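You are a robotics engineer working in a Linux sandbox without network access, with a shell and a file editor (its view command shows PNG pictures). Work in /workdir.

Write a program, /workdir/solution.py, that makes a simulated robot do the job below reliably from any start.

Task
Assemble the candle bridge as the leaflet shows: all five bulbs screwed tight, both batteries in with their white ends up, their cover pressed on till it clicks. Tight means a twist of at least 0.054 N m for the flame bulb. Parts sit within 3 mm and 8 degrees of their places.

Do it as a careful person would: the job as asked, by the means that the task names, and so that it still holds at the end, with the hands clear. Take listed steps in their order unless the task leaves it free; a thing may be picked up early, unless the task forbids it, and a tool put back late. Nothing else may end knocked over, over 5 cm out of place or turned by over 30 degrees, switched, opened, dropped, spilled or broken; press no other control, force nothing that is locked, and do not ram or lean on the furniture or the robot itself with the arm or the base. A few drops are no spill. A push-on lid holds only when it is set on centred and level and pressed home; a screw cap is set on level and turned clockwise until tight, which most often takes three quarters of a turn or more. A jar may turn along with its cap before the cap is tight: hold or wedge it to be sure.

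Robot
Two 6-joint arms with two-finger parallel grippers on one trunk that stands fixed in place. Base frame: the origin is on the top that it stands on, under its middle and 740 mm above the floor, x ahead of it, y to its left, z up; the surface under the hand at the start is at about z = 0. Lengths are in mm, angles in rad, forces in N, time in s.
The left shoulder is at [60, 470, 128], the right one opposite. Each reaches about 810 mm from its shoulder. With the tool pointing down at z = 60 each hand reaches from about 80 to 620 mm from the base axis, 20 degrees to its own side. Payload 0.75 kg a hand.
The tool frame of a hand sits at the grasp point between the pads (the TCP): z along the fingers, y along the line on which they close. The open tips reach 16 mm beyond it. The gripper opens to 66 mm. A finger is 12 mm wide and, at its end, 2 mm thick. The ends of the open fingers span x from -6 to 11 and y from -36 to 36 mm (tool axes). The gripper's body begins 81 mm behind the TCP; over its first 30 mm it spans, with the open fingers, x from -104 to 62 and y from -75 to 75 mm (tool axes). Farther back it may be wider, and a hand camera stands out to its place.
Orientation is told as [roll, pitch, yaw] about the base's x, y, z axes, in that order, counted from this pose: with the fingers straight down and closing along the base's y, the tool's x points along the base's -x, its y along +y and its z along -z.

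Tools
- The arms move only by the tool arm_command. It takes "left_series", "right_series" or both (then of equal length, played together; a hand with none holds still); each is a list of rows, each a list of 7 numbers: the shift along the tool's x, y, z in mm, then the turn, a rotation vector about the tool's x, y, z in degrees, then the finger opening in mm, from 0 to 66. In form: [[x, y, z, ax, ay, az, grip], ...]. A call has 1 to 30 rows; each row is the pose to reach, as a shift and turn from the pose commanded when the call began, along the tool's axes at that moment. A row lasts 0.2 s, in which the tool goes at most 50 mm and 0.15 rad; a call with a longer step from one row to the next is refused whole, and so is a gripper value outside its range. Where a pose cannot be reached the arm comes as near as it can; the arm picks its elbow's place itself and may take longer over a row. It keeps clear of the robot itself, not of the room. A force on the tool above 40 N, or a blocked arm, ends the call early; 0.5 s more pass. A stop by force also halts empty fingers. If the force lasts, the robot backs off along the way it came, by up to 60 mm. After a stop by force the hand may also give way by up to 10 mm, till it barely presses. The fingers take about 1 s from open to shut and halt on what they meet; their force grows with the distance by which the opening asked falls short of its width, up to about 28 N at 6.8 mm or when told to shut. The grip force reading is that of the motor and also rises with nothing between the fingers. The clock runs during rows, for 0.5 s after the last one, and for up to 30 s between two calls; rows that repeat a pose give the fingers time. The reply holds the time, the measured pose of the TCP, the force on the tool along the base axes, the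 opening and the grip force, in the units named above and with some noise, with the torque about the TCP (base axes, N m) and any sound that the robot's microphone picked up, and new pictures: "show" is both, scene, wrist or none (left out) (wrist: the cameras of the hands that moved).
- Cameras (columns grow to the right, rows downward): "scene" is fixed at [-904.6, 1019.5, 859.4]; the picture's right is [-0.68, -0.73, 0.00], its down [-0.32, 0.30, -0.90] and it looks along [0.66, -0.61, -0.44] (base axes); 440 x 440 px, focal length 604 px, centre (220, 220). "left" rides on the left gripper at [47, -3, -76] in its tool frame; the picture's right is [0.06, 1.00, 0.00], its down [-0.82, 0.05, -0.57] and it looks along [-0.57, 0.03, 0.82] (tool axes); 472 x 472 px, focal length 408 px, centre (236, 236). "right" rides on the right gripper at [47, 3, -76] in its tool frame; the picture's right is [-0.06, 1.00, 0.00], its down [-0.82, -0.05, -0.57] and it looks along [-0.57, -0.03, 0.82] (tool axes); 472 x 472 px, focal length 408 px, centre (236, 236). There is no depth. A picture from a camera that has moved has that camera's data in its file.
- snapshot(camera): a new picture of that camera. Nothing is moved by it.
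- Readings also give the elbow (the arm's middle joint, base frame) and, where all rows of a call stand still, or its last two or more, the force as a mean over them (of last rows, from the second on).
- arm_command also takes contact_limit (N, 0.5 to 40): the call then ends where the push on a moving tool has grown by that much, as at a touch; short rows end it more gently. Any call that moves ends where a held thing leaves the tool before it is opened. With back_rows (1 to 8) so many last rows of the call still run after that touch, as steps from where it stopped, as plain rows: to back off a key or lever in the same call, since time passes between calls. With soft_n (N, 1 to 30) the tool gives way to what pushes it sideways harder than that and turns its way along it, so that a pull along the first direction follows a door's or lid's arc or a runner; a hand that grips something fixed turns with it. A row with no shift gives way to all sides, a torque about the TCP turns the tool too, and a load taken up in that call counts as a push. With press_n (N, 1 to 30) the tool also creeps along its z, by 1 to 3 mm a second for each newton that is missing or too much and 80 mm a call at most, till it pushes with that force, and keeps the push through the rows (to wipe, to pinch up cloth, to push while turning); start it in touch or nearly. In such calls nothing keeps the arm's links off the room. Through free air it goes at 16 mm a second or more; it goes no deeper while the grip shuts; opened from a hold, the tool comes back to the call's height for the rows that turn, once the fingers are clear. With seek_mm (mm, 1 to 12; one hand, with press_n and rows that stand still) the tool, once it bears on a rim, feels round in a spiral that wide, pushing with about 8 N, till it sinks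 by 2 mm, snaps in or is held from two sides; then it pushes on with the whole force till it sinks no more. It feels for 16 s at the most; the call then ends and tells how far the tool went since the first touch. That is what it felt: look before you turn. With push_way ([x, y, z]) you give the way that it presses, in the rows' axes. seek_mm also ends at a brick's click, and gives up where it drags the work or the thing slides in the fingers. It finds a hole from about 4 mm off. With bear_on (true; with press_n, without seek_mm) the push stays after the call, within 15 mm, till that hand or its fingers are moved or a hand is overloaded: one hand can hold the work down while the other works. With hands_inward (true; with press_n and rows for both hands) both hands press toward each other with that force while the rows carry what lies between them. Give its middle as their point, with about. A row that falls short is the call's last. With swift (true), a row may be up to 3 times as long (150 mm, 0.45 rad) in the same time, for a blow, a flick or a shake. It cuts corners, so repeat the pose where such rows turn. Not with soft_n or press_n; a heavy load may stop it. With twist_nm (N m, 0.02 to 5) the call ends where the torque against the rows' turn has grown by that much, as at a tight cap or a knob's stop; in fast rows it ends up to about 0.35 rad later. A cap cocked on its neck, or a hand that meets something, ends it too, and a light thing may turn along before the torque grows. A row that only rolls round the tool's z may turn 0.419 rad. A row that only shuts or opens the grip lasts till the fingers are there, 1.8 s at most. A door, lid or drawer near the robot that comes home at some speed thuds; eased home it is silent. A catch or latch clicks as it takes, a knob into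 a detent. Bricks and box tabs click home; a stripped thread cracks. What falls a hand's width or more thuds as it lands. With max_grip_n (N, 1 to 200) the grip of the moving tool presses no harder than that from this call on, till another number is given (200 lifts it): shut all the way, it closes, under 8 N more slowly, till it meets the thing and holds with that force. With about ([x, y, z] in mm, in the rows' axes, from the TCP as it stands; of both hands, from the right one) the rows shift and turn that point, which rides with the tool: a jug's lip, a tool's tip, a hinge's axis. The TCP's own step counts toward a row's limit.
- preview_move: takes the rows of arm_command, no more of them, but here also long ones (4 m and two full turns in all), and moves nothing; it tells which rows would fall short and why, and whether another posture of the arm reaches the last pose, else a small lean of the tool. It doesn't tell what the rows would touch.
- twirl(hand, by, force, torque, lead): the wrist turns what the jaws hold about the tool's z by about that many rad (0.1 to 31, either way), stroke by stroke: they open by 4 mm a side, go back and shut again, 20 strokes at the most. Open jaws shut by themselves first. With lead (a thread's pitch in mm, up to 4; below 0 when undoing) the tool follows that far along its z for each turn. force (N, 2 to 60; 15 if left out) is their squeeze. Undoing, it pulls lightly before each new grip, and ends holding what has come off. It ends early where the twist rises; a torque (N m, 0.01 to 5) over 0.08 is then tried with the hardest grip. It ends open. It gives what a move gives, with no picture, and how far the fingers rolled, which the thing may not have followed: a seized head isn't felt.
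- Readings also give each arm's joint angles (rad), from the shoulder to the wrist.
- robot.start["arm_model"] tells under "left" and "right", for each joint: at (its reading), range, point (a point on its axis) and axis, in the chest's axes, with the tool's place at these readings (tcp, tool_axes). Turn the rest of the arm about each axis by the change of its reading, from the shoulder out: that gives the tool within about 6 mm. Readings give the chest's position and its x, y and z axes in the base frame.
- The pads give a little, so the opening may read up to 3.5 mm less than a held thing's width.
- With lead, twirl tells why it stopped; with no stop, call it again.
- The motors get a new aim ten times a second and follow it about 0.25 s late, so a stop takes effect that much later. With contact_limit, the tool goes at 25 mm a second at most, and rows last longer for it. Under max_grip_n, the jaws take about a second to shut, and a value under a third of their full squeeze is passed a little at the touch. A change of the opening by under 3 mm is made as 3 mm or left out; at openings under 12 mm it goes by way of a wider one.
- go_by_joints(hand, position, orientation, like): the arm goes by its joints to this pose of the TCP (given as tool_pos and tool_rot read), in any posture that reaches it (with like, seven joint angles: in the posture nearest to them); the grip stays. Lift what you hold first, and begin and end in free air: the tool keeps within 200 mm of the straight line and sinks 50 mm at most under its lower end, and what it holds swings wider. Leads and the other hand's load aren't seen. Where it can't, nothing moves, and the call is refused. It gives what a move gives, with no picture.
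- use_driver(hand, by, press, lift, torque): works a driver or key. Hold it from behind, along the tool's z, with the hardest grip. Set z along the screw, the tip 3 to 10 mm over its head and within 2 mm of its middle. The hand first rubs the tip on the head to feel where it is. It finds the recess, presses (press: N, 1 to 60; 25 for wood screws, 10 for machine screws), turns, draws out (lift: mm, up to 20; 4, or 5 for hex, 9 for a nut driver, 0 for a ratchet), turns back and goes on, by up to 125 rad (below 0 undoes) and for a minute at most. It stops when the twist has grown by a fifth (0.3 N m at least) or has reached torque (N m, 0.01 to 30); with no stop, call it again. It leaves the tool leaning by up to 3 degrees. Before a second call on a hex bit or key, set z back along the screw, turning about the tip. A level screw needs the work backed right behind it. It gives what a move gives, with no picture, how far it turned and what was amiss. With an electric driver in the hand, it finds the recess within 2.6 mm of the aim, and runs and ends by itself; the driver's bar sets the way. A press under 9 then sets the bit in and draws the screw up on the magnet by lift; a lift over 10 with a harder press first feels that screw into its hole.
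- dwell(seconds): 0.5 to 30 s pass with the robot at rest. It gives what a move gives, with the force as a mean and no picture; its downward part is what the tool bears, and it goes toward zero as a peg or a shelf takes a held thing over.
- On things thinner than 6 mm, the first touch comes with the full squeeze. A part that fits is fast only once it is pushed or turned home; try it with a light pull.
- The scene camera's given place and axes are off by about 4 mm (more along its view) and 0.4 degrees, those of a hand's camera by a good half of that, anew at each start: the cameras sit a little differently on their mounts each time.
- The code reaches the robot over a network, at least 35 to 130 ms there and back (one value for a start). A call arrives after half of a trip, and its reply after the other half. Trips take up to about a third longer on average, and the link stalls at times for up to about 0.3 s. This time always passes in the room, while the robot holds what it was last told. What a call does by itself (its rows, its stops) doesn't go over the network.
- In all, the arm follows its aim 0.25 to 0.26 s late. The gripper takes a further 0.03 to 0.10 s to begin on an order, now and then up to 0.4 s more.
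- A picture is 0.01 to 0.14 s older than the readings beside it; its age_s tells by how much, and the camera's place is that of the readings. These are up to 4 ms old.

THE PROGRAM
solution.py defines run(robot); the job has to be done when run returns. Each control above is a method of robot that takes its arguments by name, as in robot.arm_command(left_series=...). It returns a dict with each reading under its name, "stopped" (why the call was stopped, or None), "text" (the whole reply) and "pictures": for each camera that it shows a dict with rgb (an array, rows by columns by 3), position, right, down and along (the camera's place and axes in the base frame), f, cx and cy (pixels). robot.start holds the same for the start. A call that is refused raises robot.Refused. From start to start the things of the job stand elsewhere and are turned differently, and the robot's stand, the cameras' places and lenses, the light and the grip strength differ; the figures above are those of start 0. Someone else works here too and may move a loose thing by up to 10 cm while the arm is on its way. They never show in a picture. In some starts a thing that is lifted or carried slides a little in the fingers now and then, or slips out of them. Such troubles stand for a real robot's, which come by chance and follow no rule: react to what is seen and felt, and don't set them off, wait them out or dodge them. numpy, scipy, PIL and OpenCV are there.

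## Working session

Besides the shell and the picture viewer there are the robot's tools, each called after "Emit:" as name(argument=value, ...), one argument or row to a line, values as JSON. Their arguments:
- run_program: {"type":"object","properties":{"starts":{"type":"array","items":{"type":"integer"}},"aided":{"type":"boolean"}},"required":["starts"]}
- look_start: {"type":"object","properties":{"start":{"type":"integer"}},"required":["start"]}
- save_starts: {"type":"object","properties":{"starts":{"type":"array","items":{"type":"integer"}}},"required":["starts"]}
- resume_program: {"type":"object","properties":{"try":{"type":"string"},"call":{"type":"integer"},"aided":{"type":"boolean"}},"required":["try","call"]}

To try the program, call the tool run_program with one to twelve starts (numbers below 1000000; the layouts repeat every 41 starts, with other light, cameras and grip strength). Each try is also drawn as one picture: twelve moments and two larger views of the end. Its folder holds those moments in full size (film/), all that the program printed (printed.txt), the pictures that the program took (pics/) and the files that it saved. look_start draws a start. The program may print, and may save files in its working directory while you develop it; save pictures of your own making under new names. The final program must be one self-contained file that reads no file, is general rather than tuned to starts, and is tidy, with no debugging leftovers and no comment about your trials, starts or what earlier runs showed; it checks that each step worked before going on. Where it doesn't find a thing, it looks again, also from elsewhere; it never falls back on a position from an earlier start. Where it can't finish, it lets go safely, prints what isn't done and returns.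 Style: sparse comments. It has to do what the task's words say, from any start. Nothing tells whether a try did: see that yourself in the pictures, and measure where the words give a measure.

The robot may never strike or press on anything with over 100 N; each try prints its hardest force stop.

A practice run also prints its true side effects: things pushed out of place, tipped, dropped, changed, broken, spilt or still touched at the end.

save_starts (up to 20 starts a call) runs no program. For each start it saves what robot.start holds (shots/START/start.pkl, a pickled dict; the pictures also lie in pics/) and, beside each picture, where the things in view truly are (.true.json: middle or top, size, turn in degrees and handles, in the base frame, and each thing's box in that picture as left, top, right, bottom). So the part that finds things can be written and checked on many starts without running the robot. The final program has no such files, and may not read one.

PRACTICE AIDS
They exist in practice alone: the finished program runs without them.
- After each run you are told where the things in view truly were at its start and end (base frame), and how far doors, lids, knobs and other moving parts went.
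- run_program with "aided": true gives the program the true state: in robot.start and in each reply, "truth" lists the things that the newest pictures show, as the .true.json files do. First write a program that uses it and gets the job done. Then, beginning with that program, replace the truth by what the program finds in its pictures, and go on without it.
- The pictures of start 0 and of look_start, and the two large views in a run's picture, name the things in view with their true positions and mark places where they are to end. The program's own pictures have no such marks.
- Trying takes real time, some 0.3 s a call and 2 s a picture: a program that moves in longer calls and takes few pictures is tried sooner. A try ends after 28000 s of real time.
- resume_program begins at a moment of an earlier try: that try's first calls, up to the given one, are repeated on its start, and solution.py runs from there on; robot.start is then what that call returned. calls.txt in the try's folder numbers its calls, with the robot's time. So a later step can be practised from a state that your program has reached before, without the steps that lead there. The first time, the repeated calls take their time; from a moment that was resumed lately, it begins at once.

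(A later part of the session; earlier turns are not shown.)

```bash
cd /workdir && sed -n 820,1230p /tmp/fin.py
```

```text
    @property
    def at(self):
        return self.pose[:3, 3]


class World:
    """What is known of the table."""

    def __init__(self):
        self.bridge = self.leaflet = None
        self.boards, self.things, self.seated = [], [], {}
        self.leads, self.failures, self.bridge_lost = [], [], False
        unknown = [(box((400, 420), (-300, 300), (0, 60)), 'white'), (box((520, 540), (-300, 300), (60, 265)), 'white')]
        self.fixed = np.vstack([surface(TRUNK + KEEP_OUT, 12.), surface([(np.vstack([P for P, _ in unknown]), 'white')], 15.)])

    def furnish(self, boards, leaflet):
        self.boards, self.leaflet = boards, leaflet
        corners = np.array([(-1, -1, 1), (1, -1, 1), (1, 1, 1), (-1, 1, 1)]) * [BOARD_X, BOARD_Y, 3]
        rim = np.linspace(corners, np.roll(corners, 1, 0), 100).reshape(-1, 3)
        self.fixed = np.vstack([surface(TRUNK + KEEP_OUT, 12.), apply(leaflet, surface(LEAFLET, 9.))]
                               + [apply(T, np.vstack([surface(body, 3.), rim])) for T, body in boards])

    def body(self, eye):
        return bridge_body(eye, self.seated)

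    def proud(self, slot):
        return self.seated[slot][2, 3] - slot.pose[2, 3]

    def lose(self, thing):
        if thing in self.things:
            self.things.remove(thing)
            self.leads.append((thing.part, thing.at))

    def missing(self, part):
        return max(sum(slot.part is part for slot in SLOTS) - sum(kind is part for kind, _ in self.placed()), 0)

    def floor(self, P, margin=0.):
        level = np.zeros(np.shape(P)[:-1])
        for T, _ in self.boards:
            level[(abs(apply(inv(T), P)[..., :2]) < [BOARD_X + margin, BOARD_Y + margin]).all(-1)] = BOARD_TOP
        return level

    def support(self, at):
        """The height of the table, board or bridge at this place."""
        local = apply(inv(self.bridge), at)[:2]
        tops = [P[:, 2].max() for P, _ in PLATE[:1] + STEPS if (abs(local - P[:, :2].mean(0)) < np.ptp(P[:, :2], axis=0) / 2).all()]
        return max(tops, default=self.floor(np.array([at]))[0])

    def placed(self, without=None):
        """Kind and pose of all parts, loose or seated."""
        return ([(thing.part, thing.pose) for thing in self.things if thing is not without]
                + [(slot.part, self.bridge @ T) for slot, T in self.seated.items() if slot is not without])

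    def obstacles(self, without=None, bridge=True):
        clouds = [self.fixed] + [apply(thing.pose, part_points(thing.part)) for thing in self.things if thing is not without]
        if bridge and self.bridge is not None:
            clouds += [apply(self.bridge @ T, part_points(slot.part)) for slot, T in self.seated.items() if slot is not without]
            clouds.append(apply(self.bridge, bridge_points()))
        return np.vstack(clouds)


class Gauge:
    """Measures how near the hand, with what it holds, comes to the obstacles and to the floor."""

    def __init__(self, world, cloud, opening, load=()):
        solids = list(load) + ([] if opening is None else pair(FINGER, opening) + pair(KNUCKLE, opening) + PALM)
        self.world, self.cloud = world, self.prepared(cloud)
        self.corners = np.vstack(solids)
        self.centres = np.array([(P.min(0) + P.max(0)) / 2 for P in solids])
        self.radii = np.array([norm(P - centre).max() + 40 for P, centre in zip(solids, self.centres)])
        faces = [np.vstack([ConvexHull(P).equations, np.c_[np.eye(3), -P.max(0)], np.c_[-np.eye(3), P.min(0)]]) for P in solids]
        self.faces = [np.unique(E.round(4), axis=0) for E in faces]

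    @staticmethod
    def prepared(cloud):
        return np.ascontiguousarray(np.c_[cloud, np.ones(len(cloud)), (cloud ** 2).sum(1)].T, np.float32)

    def gap(self, T, cloud=None):
        cloud = self.cloud if cloud is None else self.prepared(cloud)
        centres, back = apply(T, self.centres), inv(T)
        spheres = np.c_[-2 * centres, (centres ** 2).sum(1) - self.radii ** 2, np.ones(len(centres))]
        gap = 40.
        for faces, near in zip(self.faces, np.float32(spheres) @ cloud < 0):
            near = np.flatnonzero(near)
            if len(near):
                gap = min(gap, (np.float32(faces @ back) @ cloud[:4].take(near, 1)).max(0).min())
        return gap

    def height(self, T):
        P = apply(T, self.corners)
        return (P[:, 2] - self.world.floor(P, 4)).min()

    def room(self, T):
        return min(self.gap(T), self.height(T))


def plan_hop(arm, start, goal, gauge):
    """The freest way up, across and down between two joint points, and how much room it has to spare."""
    ends = [arm.tool_at(start), arm.tool_at(goal)]
    rooms = [gauge.room(T) for T in ends]

    def lifted(q, level, pull):
        T = arm.tool_at(q)
        inward = unit((arm.chain.shoulder - T[:3, 3]) * [1, 1, 0])
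        return arm.joints_for(shifted(T, UP * max(level - T[2, 3], 0) + pull * inward), q)

    def worst(points):
        least = np.inf
            for s in np.linspace(0, 1, int(abs(b - a).max() / .04) + 2)[1:]:
                T = arm.tool_at(a + (b - a) * s)
                need = min([22.] + [room - 1 + .25 * norm(T[:3, 3] - end[:3, 3]) for room, end in zip(rooms, ends)])
                least = min(least, gauge.room(T) - need)
                if least < best[0]:
                    return least
        return least

    best = (-np.inf, [])
    low = min(T[2, 3] for T in ends)
    for rise, pull in sorted(itertools.product((0, 40, 80, 120, 170, 220), (0, 50, 120, -70)), key=lambda w: w[0] + 1.5 * abs(w[1])):
        tops = [lifted(q, low + rise, pull) for q in (start, goal)]
        if all(q is not None for q in tops):
            steps = [lifted(q, min(low + rise, T[2, 3] + 30), 0) for q, T in zip((start, goal), ends)]
            points = [q for q in (start, steps[0], tops[0], tops[1], steps[1], goal) if q is not None]
            slack = worst(points)
            if slack > best[0]:
                best = (slack, points)
            if slack >= 0:
                break
    return best


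def plan_route(arm, goal, gauge):
    """Joint points from where the arm is to the goal, if need be by way of a place high in the open."""
    start = np.clip(arm.q, LIMITS[:, 0] + .01, LIMITS[:, 1] - .01)
    slack, points = plan_hop(arm, start, goal, gauge)
    for (x, y), roll in itertools.product(((270, 90), (250, 200), (290, 370)), (goal[5], start[5])):
        if slack < -3:
            hub = np.r_[arm.joints_for(pose((x, -arm.chain.sign * y, 240), hand_turn(-arm.chain.sign)))[:5], roll]
            hops = plan_hop(arm, start, hub, gauge), plan_hop(arm, hub, goal, gauge)
            if min(hops[0][0], hops[1][0], gauge.room(arm.tool_at(hub)) - 22) > slack:
                slack, points = min(hops[0][0], hops[1][0]), hops[0][1] + hops[1][1]
    if slack < -12:
        raise Trouble('no free way for the arm')
    return [a + (b - a) * s for a, b in zip(points, points[1:]) for s in np.arange(1, 7) / 6]


def plan_view(arm, gauge, target, distance, yaw=0., tilt=0., roll=0., margin=20.):
    """Joints for the free view of the target that is nearest to the one wished for; yaw counts from the arm's own way."""
    radial = heading(np.asarray(target) - arm.chain.shoulder)
    changes = itertools.product((0, .3, -.3, .6, -.6, 1, -1, 1.5, -1.5, 2.2, -2.2), (0, -.15, .15, -.3, .3, -.5, .5, -.8), (0, 25, -25, 55, -55, 95, -95, 150))
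    for turn, lean, back in sorted(changes, key=lambda c: abs(c[0]) + 2.5 * abs(c[1]) + abs(c[2]) / 70):
        R = hand_turn(radial + yaw + turn, tilt + lean, roll)
        T = pose(target - R @ (arm.mount[:3, 2] * (distance + back) + arm.mount[:3, 3]), R)
        q = arm.joints_for(T)
        if q is not None and q[2] > .62 and distance + back > 125 and -.6 < tilt + lean < .9 and gauge.room(T) >= margin:
            return q
    raise Trouble('no free view')


# ----------------------------------------------------------- finding parts

CLEARLY = .72


def may_hide(P, eye, point):
    """Whether a solid may stand between the eye and a point."""
    near = np.clip(point, P.min(0), P.max(0))
    return (eye - near) @ (point - near) <= 0


def cover_of(picture, world, without=None, point=None, margin=2, open_to=None):
    """The pixels that known things take up, but for those of one colour; given a point, only things that may hide it count."""
    camera = picture.camera
    bodies = [(pose(), TRUNK), (world.leaflet, LEAFLET), (world.bridge, bridge_body(apply(inv(world.bridge), camera[:3, 3])))]
    solids = []
    for T, body in bodies + [(T, part.solids) for part, T in world.placed(without)]:
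        if point is not None:
            ends = apply(inv(T), [camera[:3, 3], point])
            body = [(P, colour) for P, colour in body if may_hide(P, *ends)]
        solids += moved(inv(camera) @ T, body)
    taken = np.array([False] + [colour != open_to for _, colour in solids])[picture.paint(solids)[0]]
    return picture.hidden | grown(taken, margin)


def filling(picture, body, T, hidden):
    """How well the colours inside a body's outline agree with it, and over how many pixels."""
    solids = seen_from(picture.camera, body, T)
    labels = picture.paint(solids)[0] * ~hidden
    likes = np.concatenate([[]] + [picture.like(name)[labels == k] for k, (_, name) in enumerate(solids, 1) if name in picture.odds])
    return likes.sum(), len(likes)


def rest(world, part, at, R):
    """The pose in which a part that is turned by R rests at this place."""
    return pose((at[0], at[1], world.support(at) - (part.points @ R[2]).min()), R)


def level(world, part, T):
    """The nearest pose in which the part stands or lies flat."""
    axis = T[:3, 2]
    flat = UP * np.sign(axis[2]) if abs(axis[2]) > .7 else unit(axis * [1, 1, 0])
    return rest(world, part, T[:3, 3], swing(axis, flat) @ T[:3, :3])


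def postures(part, way):
    """The turns in which a part may lie about if it looks long in this direction."""
    turns = [rz(way)]
    if part is COVER:
        turns += [rz(way) @ rot(a * EX) for a in (PI / 2, -PI / 2, PI)]
    else:
        turns += [rz(way) @ ry(a) for a in ((PI / 2,) if part.reversible else (PI / 2, -PI / 2))]
    return turns + [ry(PI)] * (part is BATTERY)


def patches(picture, part, hidden):
    """Pixel lists of the unexplained patches that have this part's colour and about its size."""
    area = cv2.morphologyEx(np.uint8((picture.odds[part.mark] > 200) & ~hidden), cv2.MORPH_OPEN, np.ones((4, 4)))
    far, wide = (600, 545) if part.mark == 'white' else (640, 585)
    count, blobs = cv2.connectedComponents(cv2.morphologyEx(area, cv2.MORPH_CLOSE, np.ones((3, 3))))
    for k in range(1, count):
        uv = np.argwhere(blobs == k)[:, ::-1]
        at = picture.ground(uv.mean(0), 20)
        depth = apply(inv(picture.camera), at)[2]
        size = len(uv) * (depth / picture.f) ** 2 / (4 * part.reach * max(part.half, part.radius))
        if .15 < size < 2.6 and -60 < at[0] < far and abs(at[1]) < wide and depth < 520:
            yield uv


def guesses_at(picture, world, part, uv):
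    P = picture.ground(uv[::3], part.radius)
    way = heading(np.linalg.eigh(np.cov(P[:, :2].T))[1][:, 1])
    for R in postures(part, way):
        middle = np.vstack([Q for Q, name in part.solids if name == part.mark]).mean(0) @ R.T
        lift = middle[2] - (part.points @ R[2]).min()
        places = {z: picture.ground(uv.mean(0), z + lift) - middle for z in (*STEP_TOP[2:], PLATE_TOP, BOARD_TOP, 0)}
        yield rest(world, part, places[min(places, key=lambda z: abs(world.support(places[z]) - z))], R)


def locate(world, part, T, pictures, without=None):
    """Fit a resting part to the nearest pictures that show it. The score covers outline and colour, view by view."""
    views = []
    for picture in sorted(pictures, key=lambda p: norm(p.camera[:3, 3] - T[:3, 3])):
        uv, seen = picture.sees(T[:3, 3])
        if seen and len(views) < 5:
            hidden = cover_of(picture, world, without, T[:3, 3])
            if not pick(hidden, uv):
                views.append((picture, picture.camera, hidden))
    flat, reaches = level(world, part, T), (10, 7, 4, 2.5, 2.5)
    fit = Fit(part.body, flat, views, [6, 6, 1.2] + [.005 if abs(flat[2, 2]) > .99 else .04] * 2 + [.2], reaches)
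    if part in (COLLAR, COVER):
        tilted = Fit(part.body, T, views, [6, 6, 4, .2, .2, .2], reaches)
        fit = tilted if tilted.score > fit.score + .04 else fit
    singles = [fit] * len(views)
    if len(views) > 1 and fit.score > .15:
        singles = [Fit(part.body, fit.pose, [view], [3, 3, 1.5, .03, .03, .05], (6, 4, 2.5, 2.5)) for view in views]
    sums = np.sum([(single.score * single.count, single.count) + filling(picture, part.body, single.pose, hidden)
                   for single, (picture, _, hidden) in zip(singles, views)] + [(0, 1, 0, 1)], axis=0)
    fit.score = sums[0] / sums[1] * min(sums[2] / sums[3] / .8, 1)
    return fit


def discover(world, pictures, fresh=None, on_bridge=None):
    """Add the parts that these pictures show and that are not known yet. One kind may be sought on the bridge, too."""
    def finds(picture):
        hidden = cover_of(picture, world, margin=5)
        for part in {slot.part: 0 for slot in SLOTS if slot not in world.seated}:
            for uv in patches(picture, part, cover_of(picture, world, margin=5, open_to='red') if part is on_bridge else hidden):
                fit = max((locate(world, part, T, pictures) for T in guesses_at(picture, world, part, uv)), key=lambda f: f.score)
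                yield Thing(part, fit.pose, fit.score * (fit.count > 30))

    def admit(thing, least):
        size = min(thing.part.radius, thing.part.half)
        if thing.score > least and all(norm(T[:3, 3] - thing.at) > .8 * (size + min(part.radius, part.half)) for part, T in world.placed()):
            world.things.append(thing)

    fresh = fresh or pictures
    for picture in fresh:
        for thing in finds(picture):
            admit(thing, CLEARLY)
    for thing in sorted((thing for picture in fresh for thing in finds(picture)), key=lambda thing: -thing.score):
        admit(thing, .45 if world.missing(thing.part) else CLEARLY)


# --------------------------------------------------------- choosing grasps

# Where along its axis a part is held, and how far the fingertips reach past that point.
HOLDS = {BATTERY: ((18, 6), (17, 4), (15, 2.3)), COVER: ((4, 9), (2, 5)), COLLAR: ((0, 4.2), (0, 2.5)),
         SLEEVE: ((12, 11), (10, 5.5), (6, 3)), BULB: ((-2, 9), (-2, 4), (-1, 2.3))}
SQUEEZE = {BATTERY: 20, COVER: 28, COLLAR: 20, SLEEVE: 14, BULB: 20}
LEANS = np.array([0, 10, 20, 30, 38, 45, 52, 62, 75, 90, 105, 120, 135]) * DEG
SPINS = np.arange(24) * 15 * DEG
STANDOFF, BULB_OPENING, DETOUR = 55., 32., 100.


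class Grasp:
    """A way to hold a part, but for the spin about the part's axis. A skewed one only serves to move a lying part."""

    def __init__(self, part, lean, hold, lengthwise=False, skew=0.):
        self.lean = lean
        height, depth = HOLDS[part][hold]
        self.width = 2 * (part.reach if lengthwise else part.radius * abs(np.cos(skew)) + part.half * abs(np.sin(skew)))
        self.narrowest = 11 if skew else self.width
        self.spins = SPINS if part.round else np.array([0, PI]) + lengthwise * PI / 2
        R = hand_turn(0, lean) @ rz(skew)
        self.pose = pose(UP * height * (abs(lean) < 1.3) - R @ [0 if part is BULB and not lean else PAD_X, 0, TIP - depth], R)
        end_on = 5 * DEG < lean < 50 * DEG
        self.cost = 3 * abs(lean) + .6 * hold + .5 * lengthwise + 6 * (skew != 0) + (4 + 2.5 * end_on) * (part is BULB and lean != 0)

    def fits(self, width, slack):
        """Whether fingers that have closed to this width may hold the part."""
        return self.narrowest - slack < width + 1.2 < self.width + slack

    def at(self, spin):
        return pose(R=rz(spin)) @ self.pose

    def opening(self, slack):
        return min(self.width + slack, 66)


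@functools.cache
def grasps(part):
    found = [Grasp(part, lean, hold, lengthwise) for lean in np.r_[LEANS, -LEANS[1:]]
             for hold in range(len(HOLDS[part])) for lengthwise in {False, not part.round}]
    if part.half > 2 * part.radius:
        found += [Grasp(part, lean * DEG, 1, skew=skew * DEG) for lean in (90, 70, 110) for skew in (45, 90, 135, -45, -90, -135)]
    return sorted(found, key=lambda grasp: grasp.cost)


def backed(T, distance):
    return shifted(T, -distance * T[:3, 2])


def strain(arm, T):
    """How awkward a pose is for the arm."""
    q = arm.joints_for(T)
    if q is None:
        return np.inf
    margin = np.minimum(q - LIMITS[:, 0], LIMITS[:, 1] - q)
    if margin.min() < .05:
        return np.inf
    return 12 * (np.maximum([.2, .2, .75, .3, .3, .4] - margin, 0) ** 2).sum() + .15 * abs(q[5]) + .3 * abs(q[3])


class Site:
    """A place where a part is taken up or put down. Rates the hand's poses there."""

    def __init__(self, world, arm, T, without=None, rise=None):
        self.world, self.arm, self.pose, self.rise = world, arm, T, rise
        cloud = world.obstacles(without)
        self.cloud = cloud[norm(cloud - T[:3, 3]) < 340]
        self.gauges, self.rated = {}, {}

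    def gauge(self, opening):
        if opening not in self.gauges:
            self.gauges[opening] = Gauge(self.world, self.cloud, opening)
        return self.gauges[opening]

    def risk(self, T, opening):
        """The cost of a pose that is near the arm's foot, or like one that has failed."""
        berth = 25
        if norm((T[:3, 3] - self.arm.chain.shoulder)[:2]) < 240:
            berth = min(self.arm.berth(backed(T, distance), width) for distance, width in ((0, opening), (26, opening), (STANDOFF, 66)))
        likeness = [1 - norm(((T - P) * [1.2, 1.2, 1.2, .015]).ravel()) for P in self.world.failures]
        return (np.inf if berth < -14 else max(25 - berth, 0) ** 2 / 40) + 3 * sum(max(like, 0) for like in likeness)

    def rate(self, T, opening, limit, least=1.2):
        if T[2, 2] > -.53 or abs(T[2, 1]) > .55:
            return np.inf
        if self.rise is None:
            way = [backed(T, 20), backed(T, STANDOFF), raised(T, 25)]
        else:
            way = [raised(T, self.rise / 2), raised(T, self.rise)]
        gauge, cost, gap, extra = self.gauge(opening), 0, 40, self.risk(T, opening)
        for P in [T] + way:
            cost = max(cost, extra + strain(self.arm, P))
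            if cost + 9 / gap >= limit or (P is T and gauge.height(T) < 2 * least - 1.2):
                return np.inf
            gap = min(gap, gauge.gap(P))
            if gap <= least:
                return np.inf
        return cost + 9 / gap

    def best(self, grasp):
        """Cost, spin and finger opening of the best use of this grasp here."""
        if grasp not in self.rated:
            best = (np.inf, None, None)
            for slack, extra in ((14, 0), (7, 1.)) if self.rise is None else ((6, 0),):
                for spin in grasp.spins:
                    cost = extra + self.rate(self.pose @ grasp.at(spin), grasp.opening(slack), best[0] - extra)
                    if cost < best[0]:
                        best = (cost, spin, grasp.opening(slack))
            self.rated[grasp] = best
        return self.rated[grasp]


class Seat(Site):
    """A slot of the bridge; there the hand's camera should also have the bridge in view."""

    def __init__(self, world, arm, slot):
        super().__init__(world, arm, world.bridge @ slot.pose, None, slot.entry + 10)
        self.marks = apply(world.bridge, bridge_points()[::40])

    def rate(self, T, opening, limit, least=1.2):
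        X = apply(inv(raised(T, self.rise) @ self.arm.mount), self.marks)
        blindness = 5 * max(1 - (abs(X[:, :2]).max(1) < .55 * X[:, 2]).mean() / .1, 0)
        return blindness + super().rate(T, opening, limit - blindness, least)


def framings(part, T):
```

```bash
cd /workdir && sed -n 1230,1640p /tmp/fin.py
```

```text
def framings(part, T):
    """The equivalent poses of a part from which its grasps are reckoned."""
    R = T[:3, :3]
    if part.round and abs(R[2, 2]) < .95:
        x = unit(UP - R[2, 2] * R[:, 2])
        R = np.c_[x, np.cross(R[:, 2], x), R[:, 2]]
    turns = [R, R @ ry(PI)] if part.reversible else [R]
    return [pose(T[:3, 3], R) for R in turns if R[2, 2] > -.5 or not part.reversible]


class Plan:
    """One arm's way to take a part from where it is to a target site."""

    def __init__(self, cost=np.inf, thing=None, start=None, grasp=None, spin=None, opening=None, target=None):
        self.cost, self.thing, self.start, self.grasp = cost, thing, start, grasp
        self.spin, self.opening, self.target = spin, opening, target


def sources(world, thing, arms, T):
    return [Site(world, arm, framed, thing) for arm in arms for framed in framings(thing.part, T)]


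def plan_transfer(thing, origins, targets, limit=np.inf):
    """The cheapest plan from one of these sites to one of those, or None."""
    best = Plan(limit)
    for source, target in itertools.product(origins, targets):
        for grasp in grasps(thing.part) if source.arm is target.arm else ():
            if grasp.cost < best.cost and grasp.cost + source.best(grasp)[0] < best.cost:
                rating, spin, opening = source.best(grasp)
                cost = grasp.cost + rating + target.best(grasp)[0]
                if cost < best.cost:
                    best = Plan(cost, thing, source.pose, grasp, spin, opening, target)
    return best if best.target else None


def free_spots(world, thing, arm):
    """Level places with room round them, the handiest for this arm first."""
    cloud = world.obstacles(thing)
    spots = np.array(list(itertools.product(np.arange(90., 520, 15), np.arange(-500., 501, 15), [0])))
    spots = spots[world.floor(spots, 32) == world.floor(spots, -32)]
    room = np.minimum(cKDTree(cloud[cloud[:, 2] < 120, :2]).query(spots[:, :2])[0], 545 - abs(spots[:, 1]))
    reach = norm(spots[:, :2] - arm.chain.shoulder[:2])
    cost = abs(reach - 370) / 40 + 300 / np.maximum(room, 1) + 9 * (room < 42)
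    chosen = []
    for k in np.argsort(cost):
        if room[k] > 34 and len(chosen) < 5 and all(norm(spots[k] - spot) > 90 for spot in chosen):
            chosen.append(spots[k])
    return chosen


def resting_sites(world, thing, arm, aslant=False):
    """Sites at which this arm could put the part down, spot by spot. Set down aslant, it is left to tip over."""
    part = thing.part
    for spot in free_spots(world, thing, arm):
        radial = heading(spot - arm.chain.shoulder)
        turns = [R for way in np.arange(4) * PI / 4 for R in postures(part, radial + way)
                 if R[2, 2] > -.5 and (R[2, 2] < .5 or (part is not BULB and not (part.round and way)))]
        turns = [rz(radial + way) @ ry(50 * DEG) for way in SPINS[::3]] if aslant else [R for R in turns if part is not COLLAR or R[2, 2] > .5]
        yield [Site(world, arm, rest(world, part, spot, R), thing, 25) for R in turns]


def plan_staging(world, thing, arms, targets, limit=np.inf):
    """A plan to put the part down in a free place, if possible so that it can be taken straight to a target from there."""
    best = None
    for arm in arms:
        origins = sources(world, thing, [arm], thing.pose)
        if any(origin.best(grasp)[0] < np.inf for grasp in grasps(thing.part) for origin in origins):
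            for sites in resting_sites(world, thing, arm):
                for site in sites:
                    first = plan_transfer(thing, origins, [site], 2 * limit)
                    if first:
                        second = plan_transfer(thing, sources(world, thing, arms, site.pose), targets, limit - first.cost / 2)
                        cost = first.cost / 2 + (second.cost if second else DETOUR)
                        if cost < limit:
                            best, limit = first, cost
                if best and limit < DETOUR:
                    return best
    return best


def plan_strokes(world, arm, slot):
    """The tool's pose upright over a bulb at the start of a stroke, the stroke's length, and the arm's strain."""
    at = apply(world.bridge, slot.pose[:3, 3]) + UP * 6.5
    q = arm.joints_for(pose(at, hand_turn(heading(at - arm.chain.shoulder))))
    if q is None:
        return None, 0, np.inf
    gauge = Gauge(world, world.obstacles(slot), BULB_OPENING)
    poses = [arm.tool_at(np.r_[q[:5], arm.chain.sign * roll]) for roll in np.arange(-2.7, 2.71, .15)]
    runs = [list(run) for free, run in itertools.groupby(poses, lambda T: gauge.gap(T) > 1.5) if free]
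    run = max(runs, key=len, default=[])
    if len(run) < 8:
        return None, 0, np.inf
    return run[0], .15 * (len(run) - 1), strain(arm, arm.tool_at(q))


# ------------------------------------------------------- moving the bridge

OVER_POSTS = 85.
BRIDGE_LOAD = [PLATE[0][0], np.vstack([P for P, _ in STEPS]), np.vstack([P for P, _ in HOLDER]),
               np.vstack([P for k in range(5) for P, _ in post(k, STEP_TOP[k])])]


def awkwardness(bridge):
    """How hard it is for the hands to reach all places of a bridge that stands like this."""
    posts = apply(bridge, np.c_[POST_X, np.full(5, POST_Y), np.zeros(5)])
    far = [norm(posts[:, :2] - (60, side)).max() for side in (470, -470)]
    return max(far[0] - 560, 0) / 10 + max(far[1] - 530, 0) / 4 + max(160 - norm(posts).min(), 0) / 4


def stands(bridge):
    """Poses to which the bridge may be moved, the best first."""
    def cost(T):
        return awkwardness(T) + .6 * abs(wrap(heading(T[:, 0]) - heading(bridge[:, 0]))) + norm(T[:3, 3] - bridge[:3, 3]) / 200

    choices = itertools.product((255, 245, 268, 232, 282), (-40, -25, -55, -10, -70, 5, -85), (15, 5, 25, -5, 35), (0, PI))
    return sorted((pose((x, y, 0), rz(turn * DEG + flip)) @ pose((0, -POST_Y, 0)) for x, y, turn, flip in choices), key=cost)


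def bridge_grips():
    for lean, step in ((0, 2), (.12, 2), (-.12, 2), (.24, 2), (-.24, 2)):
        for yaw in (0, PI):
            R = hand_turn(yaw, lean)
            yield pose((POST_X[step], POST_Y, STEP_TOP[step] - 5) - R @ [PAD_X, 0, 0], R)


def plan_haul(world, arms):
    """Arm, grip and way of the bridge to a good stand, as low over the table as the things round it allow."""
    cloud, start = world.obstacles(bridge=False), world.bridge
    hull = Gauge(world, cloud[norm(cloud - (280, 0, 0)) < 420], None, BRIDGE_LOAD)
    hand = Gauge(world, cloud, 66)
    around = Gauge(world, world.obstacles(), 66)
    holds = [(strain(arm, raised(start @ G, OVER_POSTS)) + 12 * norm(G[:2, 2]), arm, G) for G in bridge_grips() for arm in arms
             if min(around.gap(raised(start @ G, z)) for z in (0, 40, 80)) > 1.2]
    holds = [(arm, G) for cost, arm, G in sorted(holds, key=lambda hold: hold[0]) if cost < np.inf]
    loose = [(thing.part, thing.pose) for thing in world.things]
    tight = min(hull.gap(raised(start, 5)), 7) - 1

    def way(goal, height, via):
        turn = wrap(heading(goal[:, 0]) - heading(start[:, 0]))
        middle = (start[:3, 3] + goal[:3, 3]) / 2 if via is None else np.r_[via, 0]
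        keys = [np.r_[start[:2, 3], height, 0], np.r_[middle[:2], height, turn / 2 * (via is None)],
                np.r_[middle[:2], height, turn / (1 + (via is None))], np.r_[goal[:2, 3], height, turn]]
        keys = [np.r_[start[:3, 3], 0]] + keys
        points = [a + (b - a) * s for a, b in zip(keys, keys[1:])
                  for s in np.linspace(0, 1, int(max(norm((b - a)[:3]) / 12, abs(b - a)[3] / .07)) + 2)[1:] if abs(b - a).max() > 1e-6]
        return [pose(p[:3], rz(p[3]) @ start[:3, :3]) for p in points]

    goals = [T for T in stands(start) if hull.gap(T) > 8 and not world.floor(apply(T, BRIDGE_LOAD[0]), 6).any()
             and all(hull.gap(T, apply(P, part.points)) > 30 for part, P in loose)][:12]
    for height in (6, 16, 32, 50, 72):
        for goal, via in itertools.product(goals, (None, (265, -30), (265, 30), (240, -20), (290, -20), (265, -70))):
            path = way(goal, height, via)
            if all(hull.gap(T) > tight and hull.height(T) > 2 for T in path if T[2, 3] >= height):
                for arm, G in holds:
                    joints = [arm.joints_for(T @ G) for T in path + [raised(goal, OVER_POSTS + 5)]]
                    if (all(q is not None for q in joints) and abs(np.diff(joints, axis=0)).max() < .6
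                            and min(hand.gap(T @ G) for T in path) > 8):
                        return arm, G, path, goal
    raise Trouble('there is no way to move the bridge')


# ------------------------------------------------------------------ survey

SWEEP = (130, 170), (300, 170), (480, 200), (520, 400), (350, 340), (330, 480), (190, 370)


class Surveyor:
    """Moves the hands about in free air and finds out where things are."""

    def __init__(self, robot):
        self.robot, self.world = robot, World()
        self.arms = [Arm(robot, side) for side in ('left', 'right')]
        self.recent, self.done, self.trouble = [], [], None
        self.searches = self.hauls = 0
        self.worker = self.arms[1]

    def gauge(self, arm, opening=None, without=None):
        load = [] if arm.held is None else [apply(arm.hold, arm.held.part.points)]
        return Gauge(self.world, self.world.obstacles(without), arm.width if opening is None else opening, load)

    def travel(self, arm, q, **options):
        if q is None:
            raise Trouble('out of reach')
        arm.follow(arm.paced(plan_route(arm, q, self.gauge(arm))), **options)

    def park(self, arm):
        q = arm.joints_for(pose((270, -arm.chain.sign * 370, 230), hand_turn(0)))
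        if abs(q - arm.q).max() > .1:
            self.travel(arm, q)

    def take_turn(self, arm):
        for other in self.arms:
            if other is not arm:
                self.park(other)

    def look(self, arm, target, distance, *way, **options):
        self.take_turn(arm)
        self.travel(arm, plan_view(arm, self.gauge(arm), np.array(target, float), distance, *way, **options), rest=1, show='wrist')
        return arm.picture()

    def sight_bridge(self, picture):
        """The bridge's pose in the camera's frame, or None."""
        guesses = match_bridge(picture, self.world.body, None, np.arange(24) * 15 * DEG)[:5]
        if self.world.bridge is not None:
            guesses = match_bridge(picture, self.world.body, self.world.bridge, (0, -.1, .1))[:1] + guesses
        for guess in guesses:
            fit = Fit(self.world.body, guess, [view_of(picture)], [40, 40, 20, .1, .1, .3], (20, 16, 12, 9, 6, 4, 2.5, 2.5), step=4)
            if fit.score > .68 and fit.count > 150:
                return inv(picture.camera) @ fit.pose
        return None

    def search_bridge(self, arm):
        for x, y in ((280, -15), (340, 70), (340, -100), (200, 70), (200, -100), (420, 0)):
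            picture = self.look(arm, (x, y, 30), 380, 0, .1, margin=40)
            seen = self.sight_bridge(picture)
            if seen is not None:
                return picture, seen
        raise Trouble('the bridge was not found')

    def calibrate(self):
        """Look at the bridge from many sides with each hand. Gives the pictures."""
        for _ in range(3):
            sightings, fingers = [], {}
            for arm in self.arms:
                sightings.append(self.search_bridge(arm))
                fingers[arm] = fit_fingers([sightings[-1][0]])
                self.world.bridge = calibrate(sightings, fingers)[0]
                for way in ((300, -1.6, .3, .15), (260, -.9, -.35, -.1), (320, -.3, .55, .1), (250, .3, .1, -.2),
                            (300, .9, -.35, .15), (280, 1.6, .4, -.1)):
                    picture = self.look(arm, apply(self.world.bridge, (0, 0, 50)), *way, margin=30)
                    seen = self.sight_bridge(picture)
                    if seen is not None:
                        sightings.append((picture, seen))
                        self.world.bridge = calibrate(sightings, fingers)[0]
                fingers[arm] = fit_fingers([picture for picture, _ in sightings if picture.arm is arm])
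                arm.calibrated = True
            self.world.bridge, worst = calibrate(sightings, fingers)
            if worst < 8 and len(sightings) >= 11:
                return [picture for picture, _ in sightings]
        raise Trouble('the views of the bridge do not agree')

    def sweep(self, arm, yaw=0.):
        """Pictures of all of this arm's side of the table."""
        return [self.look(arm, (x, -arm.chain.sign * y, 10), 310, yaw, .15, margin=35) for x, y in SWEEP]

    def find_furniture(self, pictures):
        def refine(solids, T):
            return Fit(lambda eye: solids, T, [view_of(p) for p in pictures if norm(p.camera[:3, 3] - T[:3, 3]) < 500],
                       [5, 5, .01, 1e-4, 1e-4, .03], (16, 12, 9, 6, 4, 3), step=6).pose

        boards = []
        for sign, extras in ((1, PEGS), (-1, RACKS)):
            T = find_on_ground(pictures, ('wood', 'rack'), (-BOARD_X, BOARD_X), (-BOARD_Y, BOARD_Y), lambda P: P[..., 1] * sign > 0)
            boards.append((refine([SLAB] + extras, T), extras))
        T = find_on_ground(pictures, ('white', 'red', 'dark'), (0, 90), (-210, 210), lambda P: (abs(P[..., 0] - 490) < 130) & (abs(P[..., 1]) < 200))
        self.world.furnish(boards, refine(LEAFLET, T))


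# ---------------------------------------------------------------- handling

TRIES = 1.2 * np.array([(0, 0), (0, 0), (1, 0), (-1, 0), (0, 1), (0, -1), (1, 1), (-1, -1), (1, -1), (-1, 1)])
SWAY = np.array([[0, 0, 0, np.sin(a), 1.3 * np.sin(1.5 * a), 2.5 * np.sin(a / 2)] for a in np.arange(1, 15).clip(0, 12) * PI / 3]) * DEG
SLIDES = [(0, 0, 0), (-1.5, -1, 0), (1.5, 1, 0), (0, 4, 0), (-4, 0, 0), (4, 0, 0), (0, -4, 0), (0, 9, 0), (-3, 0, .3), (3, 0, -.3)]
THREAD, PITCH, SEATED = 4.7, 1.87, 2.8


def tool_for(arm, goal, wish):
    """The tool's pose, near the wished turn, that brings the held part to its goal."""
    R = wish @ arm.hold[:3, :3]
    R = swing(R[:, 2], goal[:3, 2]) @ R
    if not arm.held.part.round:
        R = goal[:3, :3] @ rz(PI * (R[:, 0] @ goal[:3, 0] < 0))
    return pose(goal[:3, 3], R) @ inv(arm.hold)


def is_tight(twists):
    """Whether the last readings show well over the twist asked for, beyond the wrist's own friction."""
    return sum(twists[-3:]) / 3 > .135 or sum(twists[-6:]) / 6 > .11


def load_mask(picture):
    arm = picture.arm
    return picture.mask([] if arm.held is None else moved(inv(arm.mount) @ arm.hold, arm.held.part.solids), 5)


class Handler(Surveyor):
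    """Picks parts up, puts them down and fixes them."""

    def check(self, picture, sought=None):
        """Forget the things that this picture no longer shows, and add the new ones."""
        world = self.world
        for thing in list(world.things):
            if picture.sees(apply(thing.pose, thing.part.points[::7]))[1].mean() > .7:
                hidden = cover_of(picture, world, thing, thing.at)
                total, count = filling(picture, thing.part.body, thing.pose, hidden)
                if count > 300 and total < .3 * count:
                    world.lose(thing)
        discover(world, self.recent + [picture], [picture], sought)

    def refit_bridge(self, picture):
        """Update the bridge's pose from a near view, if that shows enough of it."""
        world = self.world
        view = (picture, picture.camera, picture.hidden | load_mask(picture))
        flat = pose(world.bridge[:3, 3] * [1, 1, 0], rz(heading(world.bridge[:, 0])))
        starts = [shifted(flat, (x, y, 0)) for x, y in ((0, 0), (7, 0), (-7, 0), (0, 7), (0, -7))]
        fit = best_fit(world.body, flat, [view], [6, 6, .5, .002, .002, .05], starts, (16, 12, 8, 5, 3, 3), .5)
        if fit.count < 60:
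            return
        if fit.score < .42:
            world.bridge_lost = True
            raise Trouble('the bridge is not where it was')
        world.bridge = fit.pose

    def refit(self, arm):
        """Update the poses of the part in the hand and of the bridge."""
        picture = arm.picture()
        self.refit_load(picture)
        self.refit_bridge(picture)

    @staticmethod
    def refit_load(picture):
        arm = picture.arm
        if arm.width < 8:
            raise Trouble('the part has slipped out')
        starts = [pose((x, 0, z), ry(turn)) @ arm.hold for x, z, turn in SLIDES]
        fit = best_fit(arm.held.part.body, arm.hold, [(picture, arm.mount, picture.hidden)], [3, .7, 2, .02, .1, .02], starts)
        if fit.score < .3:
            raise Trouble('the part has shifted in the hand')
        arm.hold = fit.pose

    def pick(self, plan):
        arm, world, thing = plan.target.arm, self.world, plan.thing
        part, G = thing.part, plan.grasp.at(plan.spin)
        thing.pose = plan.start
        world.failures.append(plan.start @ G)
        self.take_turn(arm)
        arm.opening = 66.
        self.travel(arm, arm.joints_for(backed(thing.pose @ G, STANDOFF)), rest=1, show='wrist')
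        picture = arm.picture()
        self.check(picture)
        fit = locate(world, part, thing.pose, [picture], thing)
        if thing not in world.things or fit.score < (.6 if part is COVER else .4):
            world.lose(thing)
            raise Trouble('the %s is not where it was' % part.name)
        thing.pose = fit.pose
        T = thing.pose @ G
        if Site(world, arm, thing.pose, thing).rate(T, plan.opening, np.inf, 0) == np.inf:
            raise Trouble('the %s has to be taken another way' % part.name)
        arm.opening = plan.opening
        for distance in (26, 13):
            arm.move(backed(T, distance), 2.5 + distance / 4)
        for distance in (6, 0, 0, 0):
            error = arm.nudge(backed(T, distance), (0, 0, TIP))
            if (not distance and error[2] < 1.2) or arm.force[2] > 20:
                break
        if distance + error[2] > 3.5:
            raise Trouble('the fingers do not get down to the %s' % part.name)
        arm.grip(0, SQUEEZE[part])
        arm.hold = inv(arm.tool) @ thing.pose
        arm.hold[1, 3] = 0
        if not plan.grasp.fits(arm.width, 3):
            world.lose(thing)
            raise Trouble('the %s was missed' % part.name)
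        arm.held, arm.grasp, arm.heard = thing, plan.grasp, ''
        world.things.remove(thing)
        arm.move(shifted(arm.tool, 25 * UP + np.clip(25 - arm.berth(arm.tool, arm.width), 0, 25) * arm.outward()), 5, 0, 0)
        world.failures.pop()

    def release(self, arm, rise=35):
        arm.relax()
        arm.grip(min(arm.width + 7.5, 66))
        arm.held = None
        if rise:
            arm.move(raised(arm.tool, rise), 6, show='wrist')

    def lay_down(self, site):
        arm, thing = site.arm, site.arm.held
        wish = (site.pose @ arm.grasp.at(site.best(arm.grasp)[1]))[:3, :3]
        self.travel(arm, arm.joints_for(raised(tool_for(arm, site.pose, wish), 25)), rest=1, show='wrist')
        with contextlib.suppress(Trouble):
            self.refit_load(arm.picture())
        T = tool_for(arm, site.pose, wish)
        arm.move(raised(T, 9), 4)
        arm.nudge(raised(T, -2.5), arm.hold[:3, 3], learn=0)
        self.world.things.append(Thing(thing.part, site.pose))
        self.release(arm)

    def insert(self, arm, slot):
        """Bring the held part into the mouth of its slot. Gives the tool's pose at which it sits."""
        world = self.world
        spin = Seat(world, arm, slot).best(arm.grasp)[1]
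        if spin is None:
            raise Trouble('the hand cannot get at the place')
        wish = world.bridge @ slot.pose @ arm.grasp.at(spin)
        if slot.part is BULB and not arm.grasp.lean:
            start = plan_strokes(world, arm, slot)[0]
            wish = wish if start is None else start

        def over(height):
            return raised(tool_for(arm, world.bridge @ slot.pose, wish[:3, :3]), height)

        high = next((h for h in (42, 34, 26) if strain(arm, over(slot.entry + h)) < strain(arm, over(slot.entry)) + 1), 20)
        self.travel(arm, arm.joints_for(over(slot.entry + high)), rest=1, show='wrist')
        self.refit(arm)
        stalls = []
        for aside in TRIES:
            arm.move(over(slot.entry + 16), 5, .7, show='wrist')
            self.refit(arm)
            T = shifted(over(0), np.r_[aside, 0])
            if self.enter(arm, slot, T, stalls):
                return T
```

```bash
cd /workdir && sed -n 1640,2020p /tmp/fin.py
```

```text
                return T
            arm.move(raised(arm.tool, 28), 5, 0)
        raise Trouble('the %s does not go in' % slot.part.name)

    def enter(self, arm, slot, T, stalls):
        """Ease the held part into its slot; tells whether it went in, rather than stop short or give way in the fingers."""
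        hold, needed = arm.hold, 1.5 if slot.part is BULB else 6
        if slot.part is BULB and arm.grasp.lean and stalls:
            needed = np.clip(np.median(stalls) + 3.2, -1, needed)
        tip = apply(hold, (0, 0, -slot.part.half))
        for height in (10, 5):
            arm.nudge(raised(T, slot.entry + height), tip)
        for depth, doubt in ((4.5, 1.5), (8, 0), (12, 0)):
            error = arm.nudge(raised(T, slot.entry - depth), tip, learn=0)
            if error[2] > 5.5 or depth - error[2] > needed + doubt:
                break
        if depth - error[2] < needed:
            stalls.append(depth - error[2])
            return False
        self.refit_load(arm.picture())
        if angle(arm.hold[:3, 2], hold[:3, 2]) > 8 * DEG or norm(arm.hold[:3, 3] - hold[:3, 3]) > 4:
            return False
        arm.hold = hold
        return True

    @staticmethod
    def lower(arm, slot, T):
        """Follow the part down to its seat in steps that limit the push; where it binds, sway the wrist."""
        height = arm.tool[2, 3] - T[2, 3]
        for _ in range(12):
            arm.move(raised(T, max(height - 11, -3)), 4, 0)
            height, last = arm.tool[2, 3] - T[2, 3], height
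            if height < 2.5 or (last - height < 2 and height < 6):
                return
            if last - height < 2:
                arm.send(arm.pushing(arm.q, 5) + SWAY / 2)
        raise Trouble('the %s is stuck' % slot.part.name)

    def press(self, arm, T):
        """Work the cover down over its neck with a swaying wrist, then push harder and harder till it clicks."""
        def push(force, sway):
            height = arm.tool[2, 3] - T[2, 3]
            q = arm.joints_for(raised(T, np.clip(height, 0, 8)), arm.q)
            if q is None or height < -6 or not arm.send(arm.pushing(q, force) + SWAY * sway):
                raise Trouble('the cover did not click')

        arm.move(raised(T, 15), 4, 0)
        arm.nudge(raised(T, 10), apply(arm.hold, (0, 0, -COVER.half)), learn=0)
        for force, sway in ((5, .3), (7, .6), (7, .9), (8, 1.2), (8, 1.5)):
            if arm.tool[2, 3] - T[2, 3] > 3.2:
                push(force, sway)
        for force in range(11, 36, 3):
            if 'snap' not in arm.heard:
                push(force, .3)
        if 'snap' not in arm.heard:
            raise Trouble('the cover did not click')

    def turn_in(self, arm, slot, turn):
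        """Turn the bulb clockwise, and reckon how far down that takes it."""
        arm.roll(turn)
        self.world.seated[slot] = raised(slot.pose, max(self.world.proud(slot) - turn * PITCH / (2 * PI), 0))

    def start_thread(self, arm, slot):
        """Give the bulb its first turn, if it is held in line with the wrist."""
        if not arm.grasp.lean and norm(arm.hold[:2, 3]) < 1.6 and arm.hold[2, 2] < -np.cos(2.5 * DEG):
            arm.send([arm.pushing(arm.q, 2)])
            self.turn_in(arm, slot, min(plan_strokes(self.world, arm, slot)[1], 3.2))

    def screw(self, arm, slot):
        """Turn the bulb stroke by stroke till the fingers slip on it under a twist well above the one asked for."""
        world = self.world
        if plan_strokes(world, arm, slot)[2] == np.inf:
            arm = min(self.arms, key=lambda other: plan_strokes(world, other, slot)[2])
        self.take_turn(arm)
        for _ in range(14):
            T, length, _ = plan_strokes(world, arm, slot)
            if T is None:
                raise Trouble('no hand can turn the bulb')
            arm.opening = BULB_OPENING
            if norm(difference(arm.tool, T)[:2]) > 5 or arm.tool[2, 2] > -.997:
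                self.travel(arm, arm.joints_for(raised(T, 38)), rest=1, show='wrist')
                self.refit_bridge(arm.picture())
                arm.move(raised(plan_strokes(world, arm, slot)[0], 10), 5)
            arm.roll(arm.chain.sign * (arm.joints_for(T)[5] - arm.q[5]), show='wrist')
            self.refit_bridge(arm.picture())
            T = pose(apply(world.bridge, slot.pose[:3, 3]) + UP * 6.5, T[:3, :3])
            for _ in range(4):
                error = difference(arm.tool, T)
                if norm(error[:2]) < 1 and abs(error[2]) < 2.5:
                    break
                arm.nudge(T, (0, 0, 5))
            arm.grip(0, SQUEEZE[BULB])
            if abs(arm.width - 17.4) > 2:
                arm.grip(BULB_OPENING)
                arm.move(raised(arm.tool, 38), 6, show='wrist')
                self.inspect(arm, slot)
                raise Trouble('the bulb was missed')
            arm.send([arm.pushing(arm.q, 1.5)])
            twists, turned = [0.], 0.
            while turned < length - .1 and not is_tight(twists):
                turn = min(length - turned, 1.4 if twists[-1] < .085 and world.proud(slot) > .8 else .25)
                self.turn_in(arm, slot, turn)
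                twists.append(arm.twist)
                turned += turn
            arm.grip(BULB_OPENING)
            if is_tight(twists):
                world.seated[slot] = slot.pose
                arm.move(raised(arm.tool, 38), 6, show='wrist')
                return arm
        raise Trouble('the bulb does not get tight')

    def height_of(self, slot, picture):
        """How far above its seat the slot's part is seen to be, or None if it is not seen there."""
        world, part, camera = self.world, slot.part, picture.camera
        T = world.bridge @ slot.pose
        solids = seen_from(camera, world.body, world.bridge)
        names = np.array(['any'] + [name for _, name in solids])[picture.paint(solids)[0]]
        covered = picture.mask(moved(inv(camera) @ T, part.solids)) & ~np.isin(names, ['hole'] + [name for _, name in part.solids])
        hidden = picture.hidden | grown(covered, 2)
        fit = best_fit(part.body, T, [(picture, camera, hidden)], [.6, .6, 6, .02, .02, .02], [raised(T, z) for z in (0, 5, 12)], enough=.6)
        total, count = filling(picture, part.body, fit.pose, hidden)
        return fit.pose[2, 3] - T[2, 3] if fit.score > .3 and total > .3 * count else None

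    def measure(self, arm, slot):
        """The lowest height at which the slot's part is seen, if need be from several sides, or None."""
        heights = []
        for yaw in (None, 0, 1.3, -1.3):
            picture = arm.picture() if yaw is None else self.look(arm, apply(self.world.bridge, slot.pose[:3, 3]), 170, yaw, -.1)
            self.refit_bridge(picture)
            height = self.height_of(slot, picture)
            if height is not None:
                heights.append(height)
                if height < SEATED:
                    break
        return min(heights, default=None)

    def inspect(self, arm, slot):
        """Make sure that the slot's part is there. Gives its height above its seat."""
        height = self.measure(arm, slot)
        if height is None:
            del self.world.seated[slot]
            self.world.leads.append((slot.part, apply(self.world.bridge, slot.pose[:3, 3])))
            raise Trouble('the %s is not in its place' % slot.part.name)
        return height

    def reseat(self, arm, slot, height):
        """Take hold again of a part that was left too high, and work it down."""
        seat = self.world.bridge @ slot.pose
        _, spin, opening = Site(self.world, arm, raised(seat, height), slot, 35).best(arm.grasp)
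        if spin is not None:
            T, arm.opening = seat @ arm.grasp.at(spin), opening
            self.travel(arm, arm.joints_for(raised(T, height + 35)))
            arm.move(raised(T, height), 4)
            arm.grip(0, SQUEEZE[slot.part])
            self.lower(arm, slot, T)
            self.release(arm)

    def haul(self):
        """Move the bridge to where both hands reach all of it, if that gains enough."""
        world = self.world
        arm, G, path, goal = plan_haul(world, self.arms)
        if awkwardness(goal) > awkwardness(world.bridge) - 2:
            return
        self.hauls += 1
        self.take_turn(arm)
        arm.opening = 66.
        before = world.bridge
        self.travel(arm, arm.joints_for(raised(before @ G, OVER_POSTS)), rest=1, show='wrist')
        self.refit_bridge(arm.picture())
        if norm(difference(world.bridge, before) * [1, 1, 1, 0, 0, 150]) > 8:
            raise Trouble('the bridge has been moved')
        arm.move(raised(world.bridge @ G, 28), 8, show='wrist')
        self.refit_bridge(arm.picture())
        T = world.bridge @ G
        arm.move(raised(T, 12), 5)
        arm.move(T, 4)
        arm.grip(0, 200)
        if abs(arm.width - 51.5) > 3:
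            raise Trouble('the bridge was missed')
        G, world.bridge_lost = inv(world.bridge) @ arm.tool, True
        joints = [arm.joints_for(P @ G) for P in path]
        arm.follow([q for q in joints if q is not None], 0)
        arm.move(raised(goal @ G, -1), 3, 0)
        arm.grip(66)
        world.bridge, world.bridge_lost = goal, False
        arm.move(raised(arm.tool, OVER_POSTS), 10, show='wrist')
        self.refit_bridge(arm.picture())


# ----------------------------------------------------------------- the job

class Builder(Handler):
    """Works through the leaflet and copes with what goes wrong."""

    def survey(self):
        pictures = self.calibrate()
        for arm in self.arms[::-1]:
            pictures += self.sweep(arm)
        self.find_furniture(pictures)
        discover(self.world, pictures)

    def nearest_arm(self, place):
        return self.arms[int(place[1] < 0)]

    def scan(self, part, place, distance=310, yaw=0., tilt=.3):
        with contextlib.suppress(Trouble):
            picture = self.look(self.nearest_arm(place), (place[0], place[1], 10), distance, yaw, tilt, margin=30)
            self.check(picture, part)
            self.recent = self.recent[-3:] + [picture]

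    def follow_leads(self):
        """Look round the places where parts went missing; one that was lost over its slot may have fallen into it."""
        world = self.world
        while world.leads:
            part, place = world.leads.pop()
            self.recent = []
            for yaw, distance in ((0, 310), (1.2, 340), (-1.2, 340), (.4, 420)):
                if world.missing(part):
                    self.scan(part, place, distance, yaw)
            for slot in SLOTS:
                below = norm((apply(world.bridge, slot.pose[:3, 3]) - place)[:2]) < 22
                if below and slot.part is part and part is not COVER and slot not in world.seated and world.missing(part):
                    height = self.measure(self.nearest_arm(place), slot)
                    if height is not None and height < THREAD + 2:
                        world.seated[slot] = raised(slot.pose, height)
        self.recent = []

    def search(self, part):
        """Look over the whole table till one more part of this kind is clearly seen."""
        known, yaw = list(self.world.things), (.7, -.7, 0, 1.4, -1.4)[self.searches % 5]
        self.searches += 1
        sides = (1, -1) if part in (COLLAR, SLEEVE) else (-1, 1)
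        for side, (x, y) in itertools.product(sides, SWEEP + ((40, 260), (110, 40), (280, 30), (430, 40), (600, 300))):
            if not any(thing.part is part and thing.score > CLEARLY and thing not in known for thing in self.world.things):
                self.scan(part, (x, side * y), 310, yaw * side, .2)
        self.recent = []

    def find_bridge(self):
        world = self.world
        for yaw, arm in itertools.product((0, 1, -1), self.arms[::-1]):
            picture = self.look(arm, apply(world.bridge, (0, 0, 50)), 360, yaw, .15, margin=40)
            seen = self.sight_bridge(picture)
            if seen is not None:
                T = picture.camera @ seen
                world.bridge, world.bridge_lost = pose(T[:3, 3] * [1, 1, 0], rz(heading(T[:, 0]))), False
                return
        raise Trouble('the bridge was not found')

    def withdraw(self, arm):
        """Take the hand up into free air, letting go first of anything but a loose part."""
        if arm.held is not None and not arm.grasp.fits(arm.width, 5):
            self.world.leads.append((arm.held.part, arm.tool[:3, 3]))
            arm.held = None
        if arm.held is None and arm.opening == 0:
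            arm.relax()
            arm.grip(min(arm.width + 10, 66))
        for way, rise in itertools.product((UP, UP + arm.outward() / 2), (90, 60, 40, 20)):
            with contextlib.suppress(Trouble):
                if arm.tool[2, 3] < 200:
                    arm.move(shifted(arm.tool, way * rise), 8)
                break

    def put_away(self, arm):
        """Put what the hand holds down in a free place."""
        for aslant in (False, True) if arm.held is not None else ():
            for sites in resting_sites(self.world, arm.held, arm, aslant):
                site = min(sites, key=lambda s: s.best(arm.grasp)[0])
                if site.best(arm.grasp)[0] < np.inf:
                    return self.lay_down(site)

    def tidy_up(self):
        """Bring the hands and the knowledge of the table back in order."""
        for arm in self.arms:
            self.withdraw(arm)
        if self.world.bridge_lost:
            self.find_bridge()
        else:
            for arm in self.arms:
                self.put_away(arm)
        self.follow_leads()

    def choose(self, slot):
        """A plan that fills the slot, or else one that prepares for it."""
        world = self.world
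        targets = [Seat(world, arm, slot) for arm in self.arms]
        wanted = sum(other.part is slot.part and other not in world.seated for other in SLOTS)
        things = sorted((thing for thing in world.things if thing.part is slot.part), key=lambda thing: thing.score)[-wanted:]
        in_the_way = [thing for thing in things if (abs(apply(inv(world.bridge), thing.at)[:2] - (0, POST_Y)) < (225, 115)).all()]
        for group in (in_the_way, things):
            best = None
            for thing in group:
                best = plan_transfer(thing, sources(world, thing, self.arms, thing.pose), targets, best.cost if best else np.inf) or best
            for thing in group if best is None else [best.thing] * int(best.cost > 15):
                plan = plan_staging(world, thing, self.arms, targets, best.cost if best else np.inf)
                if plan:
                    return plan, False
            if best:
                return best, True
        if not things or world.missing(slot.part):
            self.search(slot.part)
        else:
            world.lose(things[0])
        raise Trouble('no %s can be taken' % slot.part.name)

    def place(self, arm, slot):
        """Put the held part in its slot and let go."""
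        T = self.insert(arm, slot)
        if slot.part is COVER:
            self.press(arm, T)
        elif slot.part is not BULB:
            self.lower(arm, slot, T)
        self.world.seated[slot], arm.held = raised(slot.pose, THREAD * (slot.part is BULB)), None
        if slot.part is BULB:
            self.start_thread(arm, slot)
        self.release(arm, 35 * (slot.part is not BULB or arm.grasp.lean != 0))

    def fit(self, slot):
        """Take one step toward filling the slot; tells whether it is done."""
        if slot not in self.world.seated:
            if self.worker.held is None:
                plan, direct = self.choose(slot)
                self.worker = plan.target.arm
                self.pick(plan)
                if not direct:
                    self.lay_down(plan.target)
                    return False
            self.place(self.worker, slot)
        if slot.part is BULB:
            self.worker = self.screw(self.worker, slot)
        height = self.inspect(self.worker, slot)
        if height > SEATED and slot.part not in (COVER, BULB):
            self.reseat(self.worker, slot, height)
            self.inspect(self.worker, slot)
        return True

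    def persist(self, step, tries):
        """Repeat a step till it tells that it is done, putting things in order after each mishap."""
        for _ in range(tries):
            try:
                if self.trouble:
                    self.tidy_up()
                self.trouble = None
                if step() is not False:
                    return
            except Trouble as trouble:
                self.trouble = trouble
        raise self.trouble or Trouble('no headway')

    def assemble(self):
        world = self.world
        self.persist(self.survey, 2)
        for slot in SLOTS:
            if awkwardness(world.bridge) > 4.5 and self.hauls < 6 and not any(other.part is BULB for other in world.seated):
                with contextlib.suppress(Trouble):
                    self.persist(self.haul, 3)
            self.persist(lambda: self.fit(slot), 20)
            self.done.append(slot)

    def finish(self):
        """Let go of everything and take the hands clear."""
        for step in (self.withdraw, self.put_away, self.park):
            for arm in self.arms:
                with contextlib.suppress(Trouble):
                    step(arm)


def run(robot):
    builder = Builder(robot)
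    try:
        builder.assemble()
    except Trouble as trouble:
        print('Stopped: %s.' % trouble)
    finally:
        builder.finish()
        left = collections.Counter(slot.part.name for slot in SLOTS if slot not in builder.done)
        print('Not fitted: %s.' % ', '.join('%s (%d)' % item for item in left.items()) if left else 'The candle bridge is assembled.')
```

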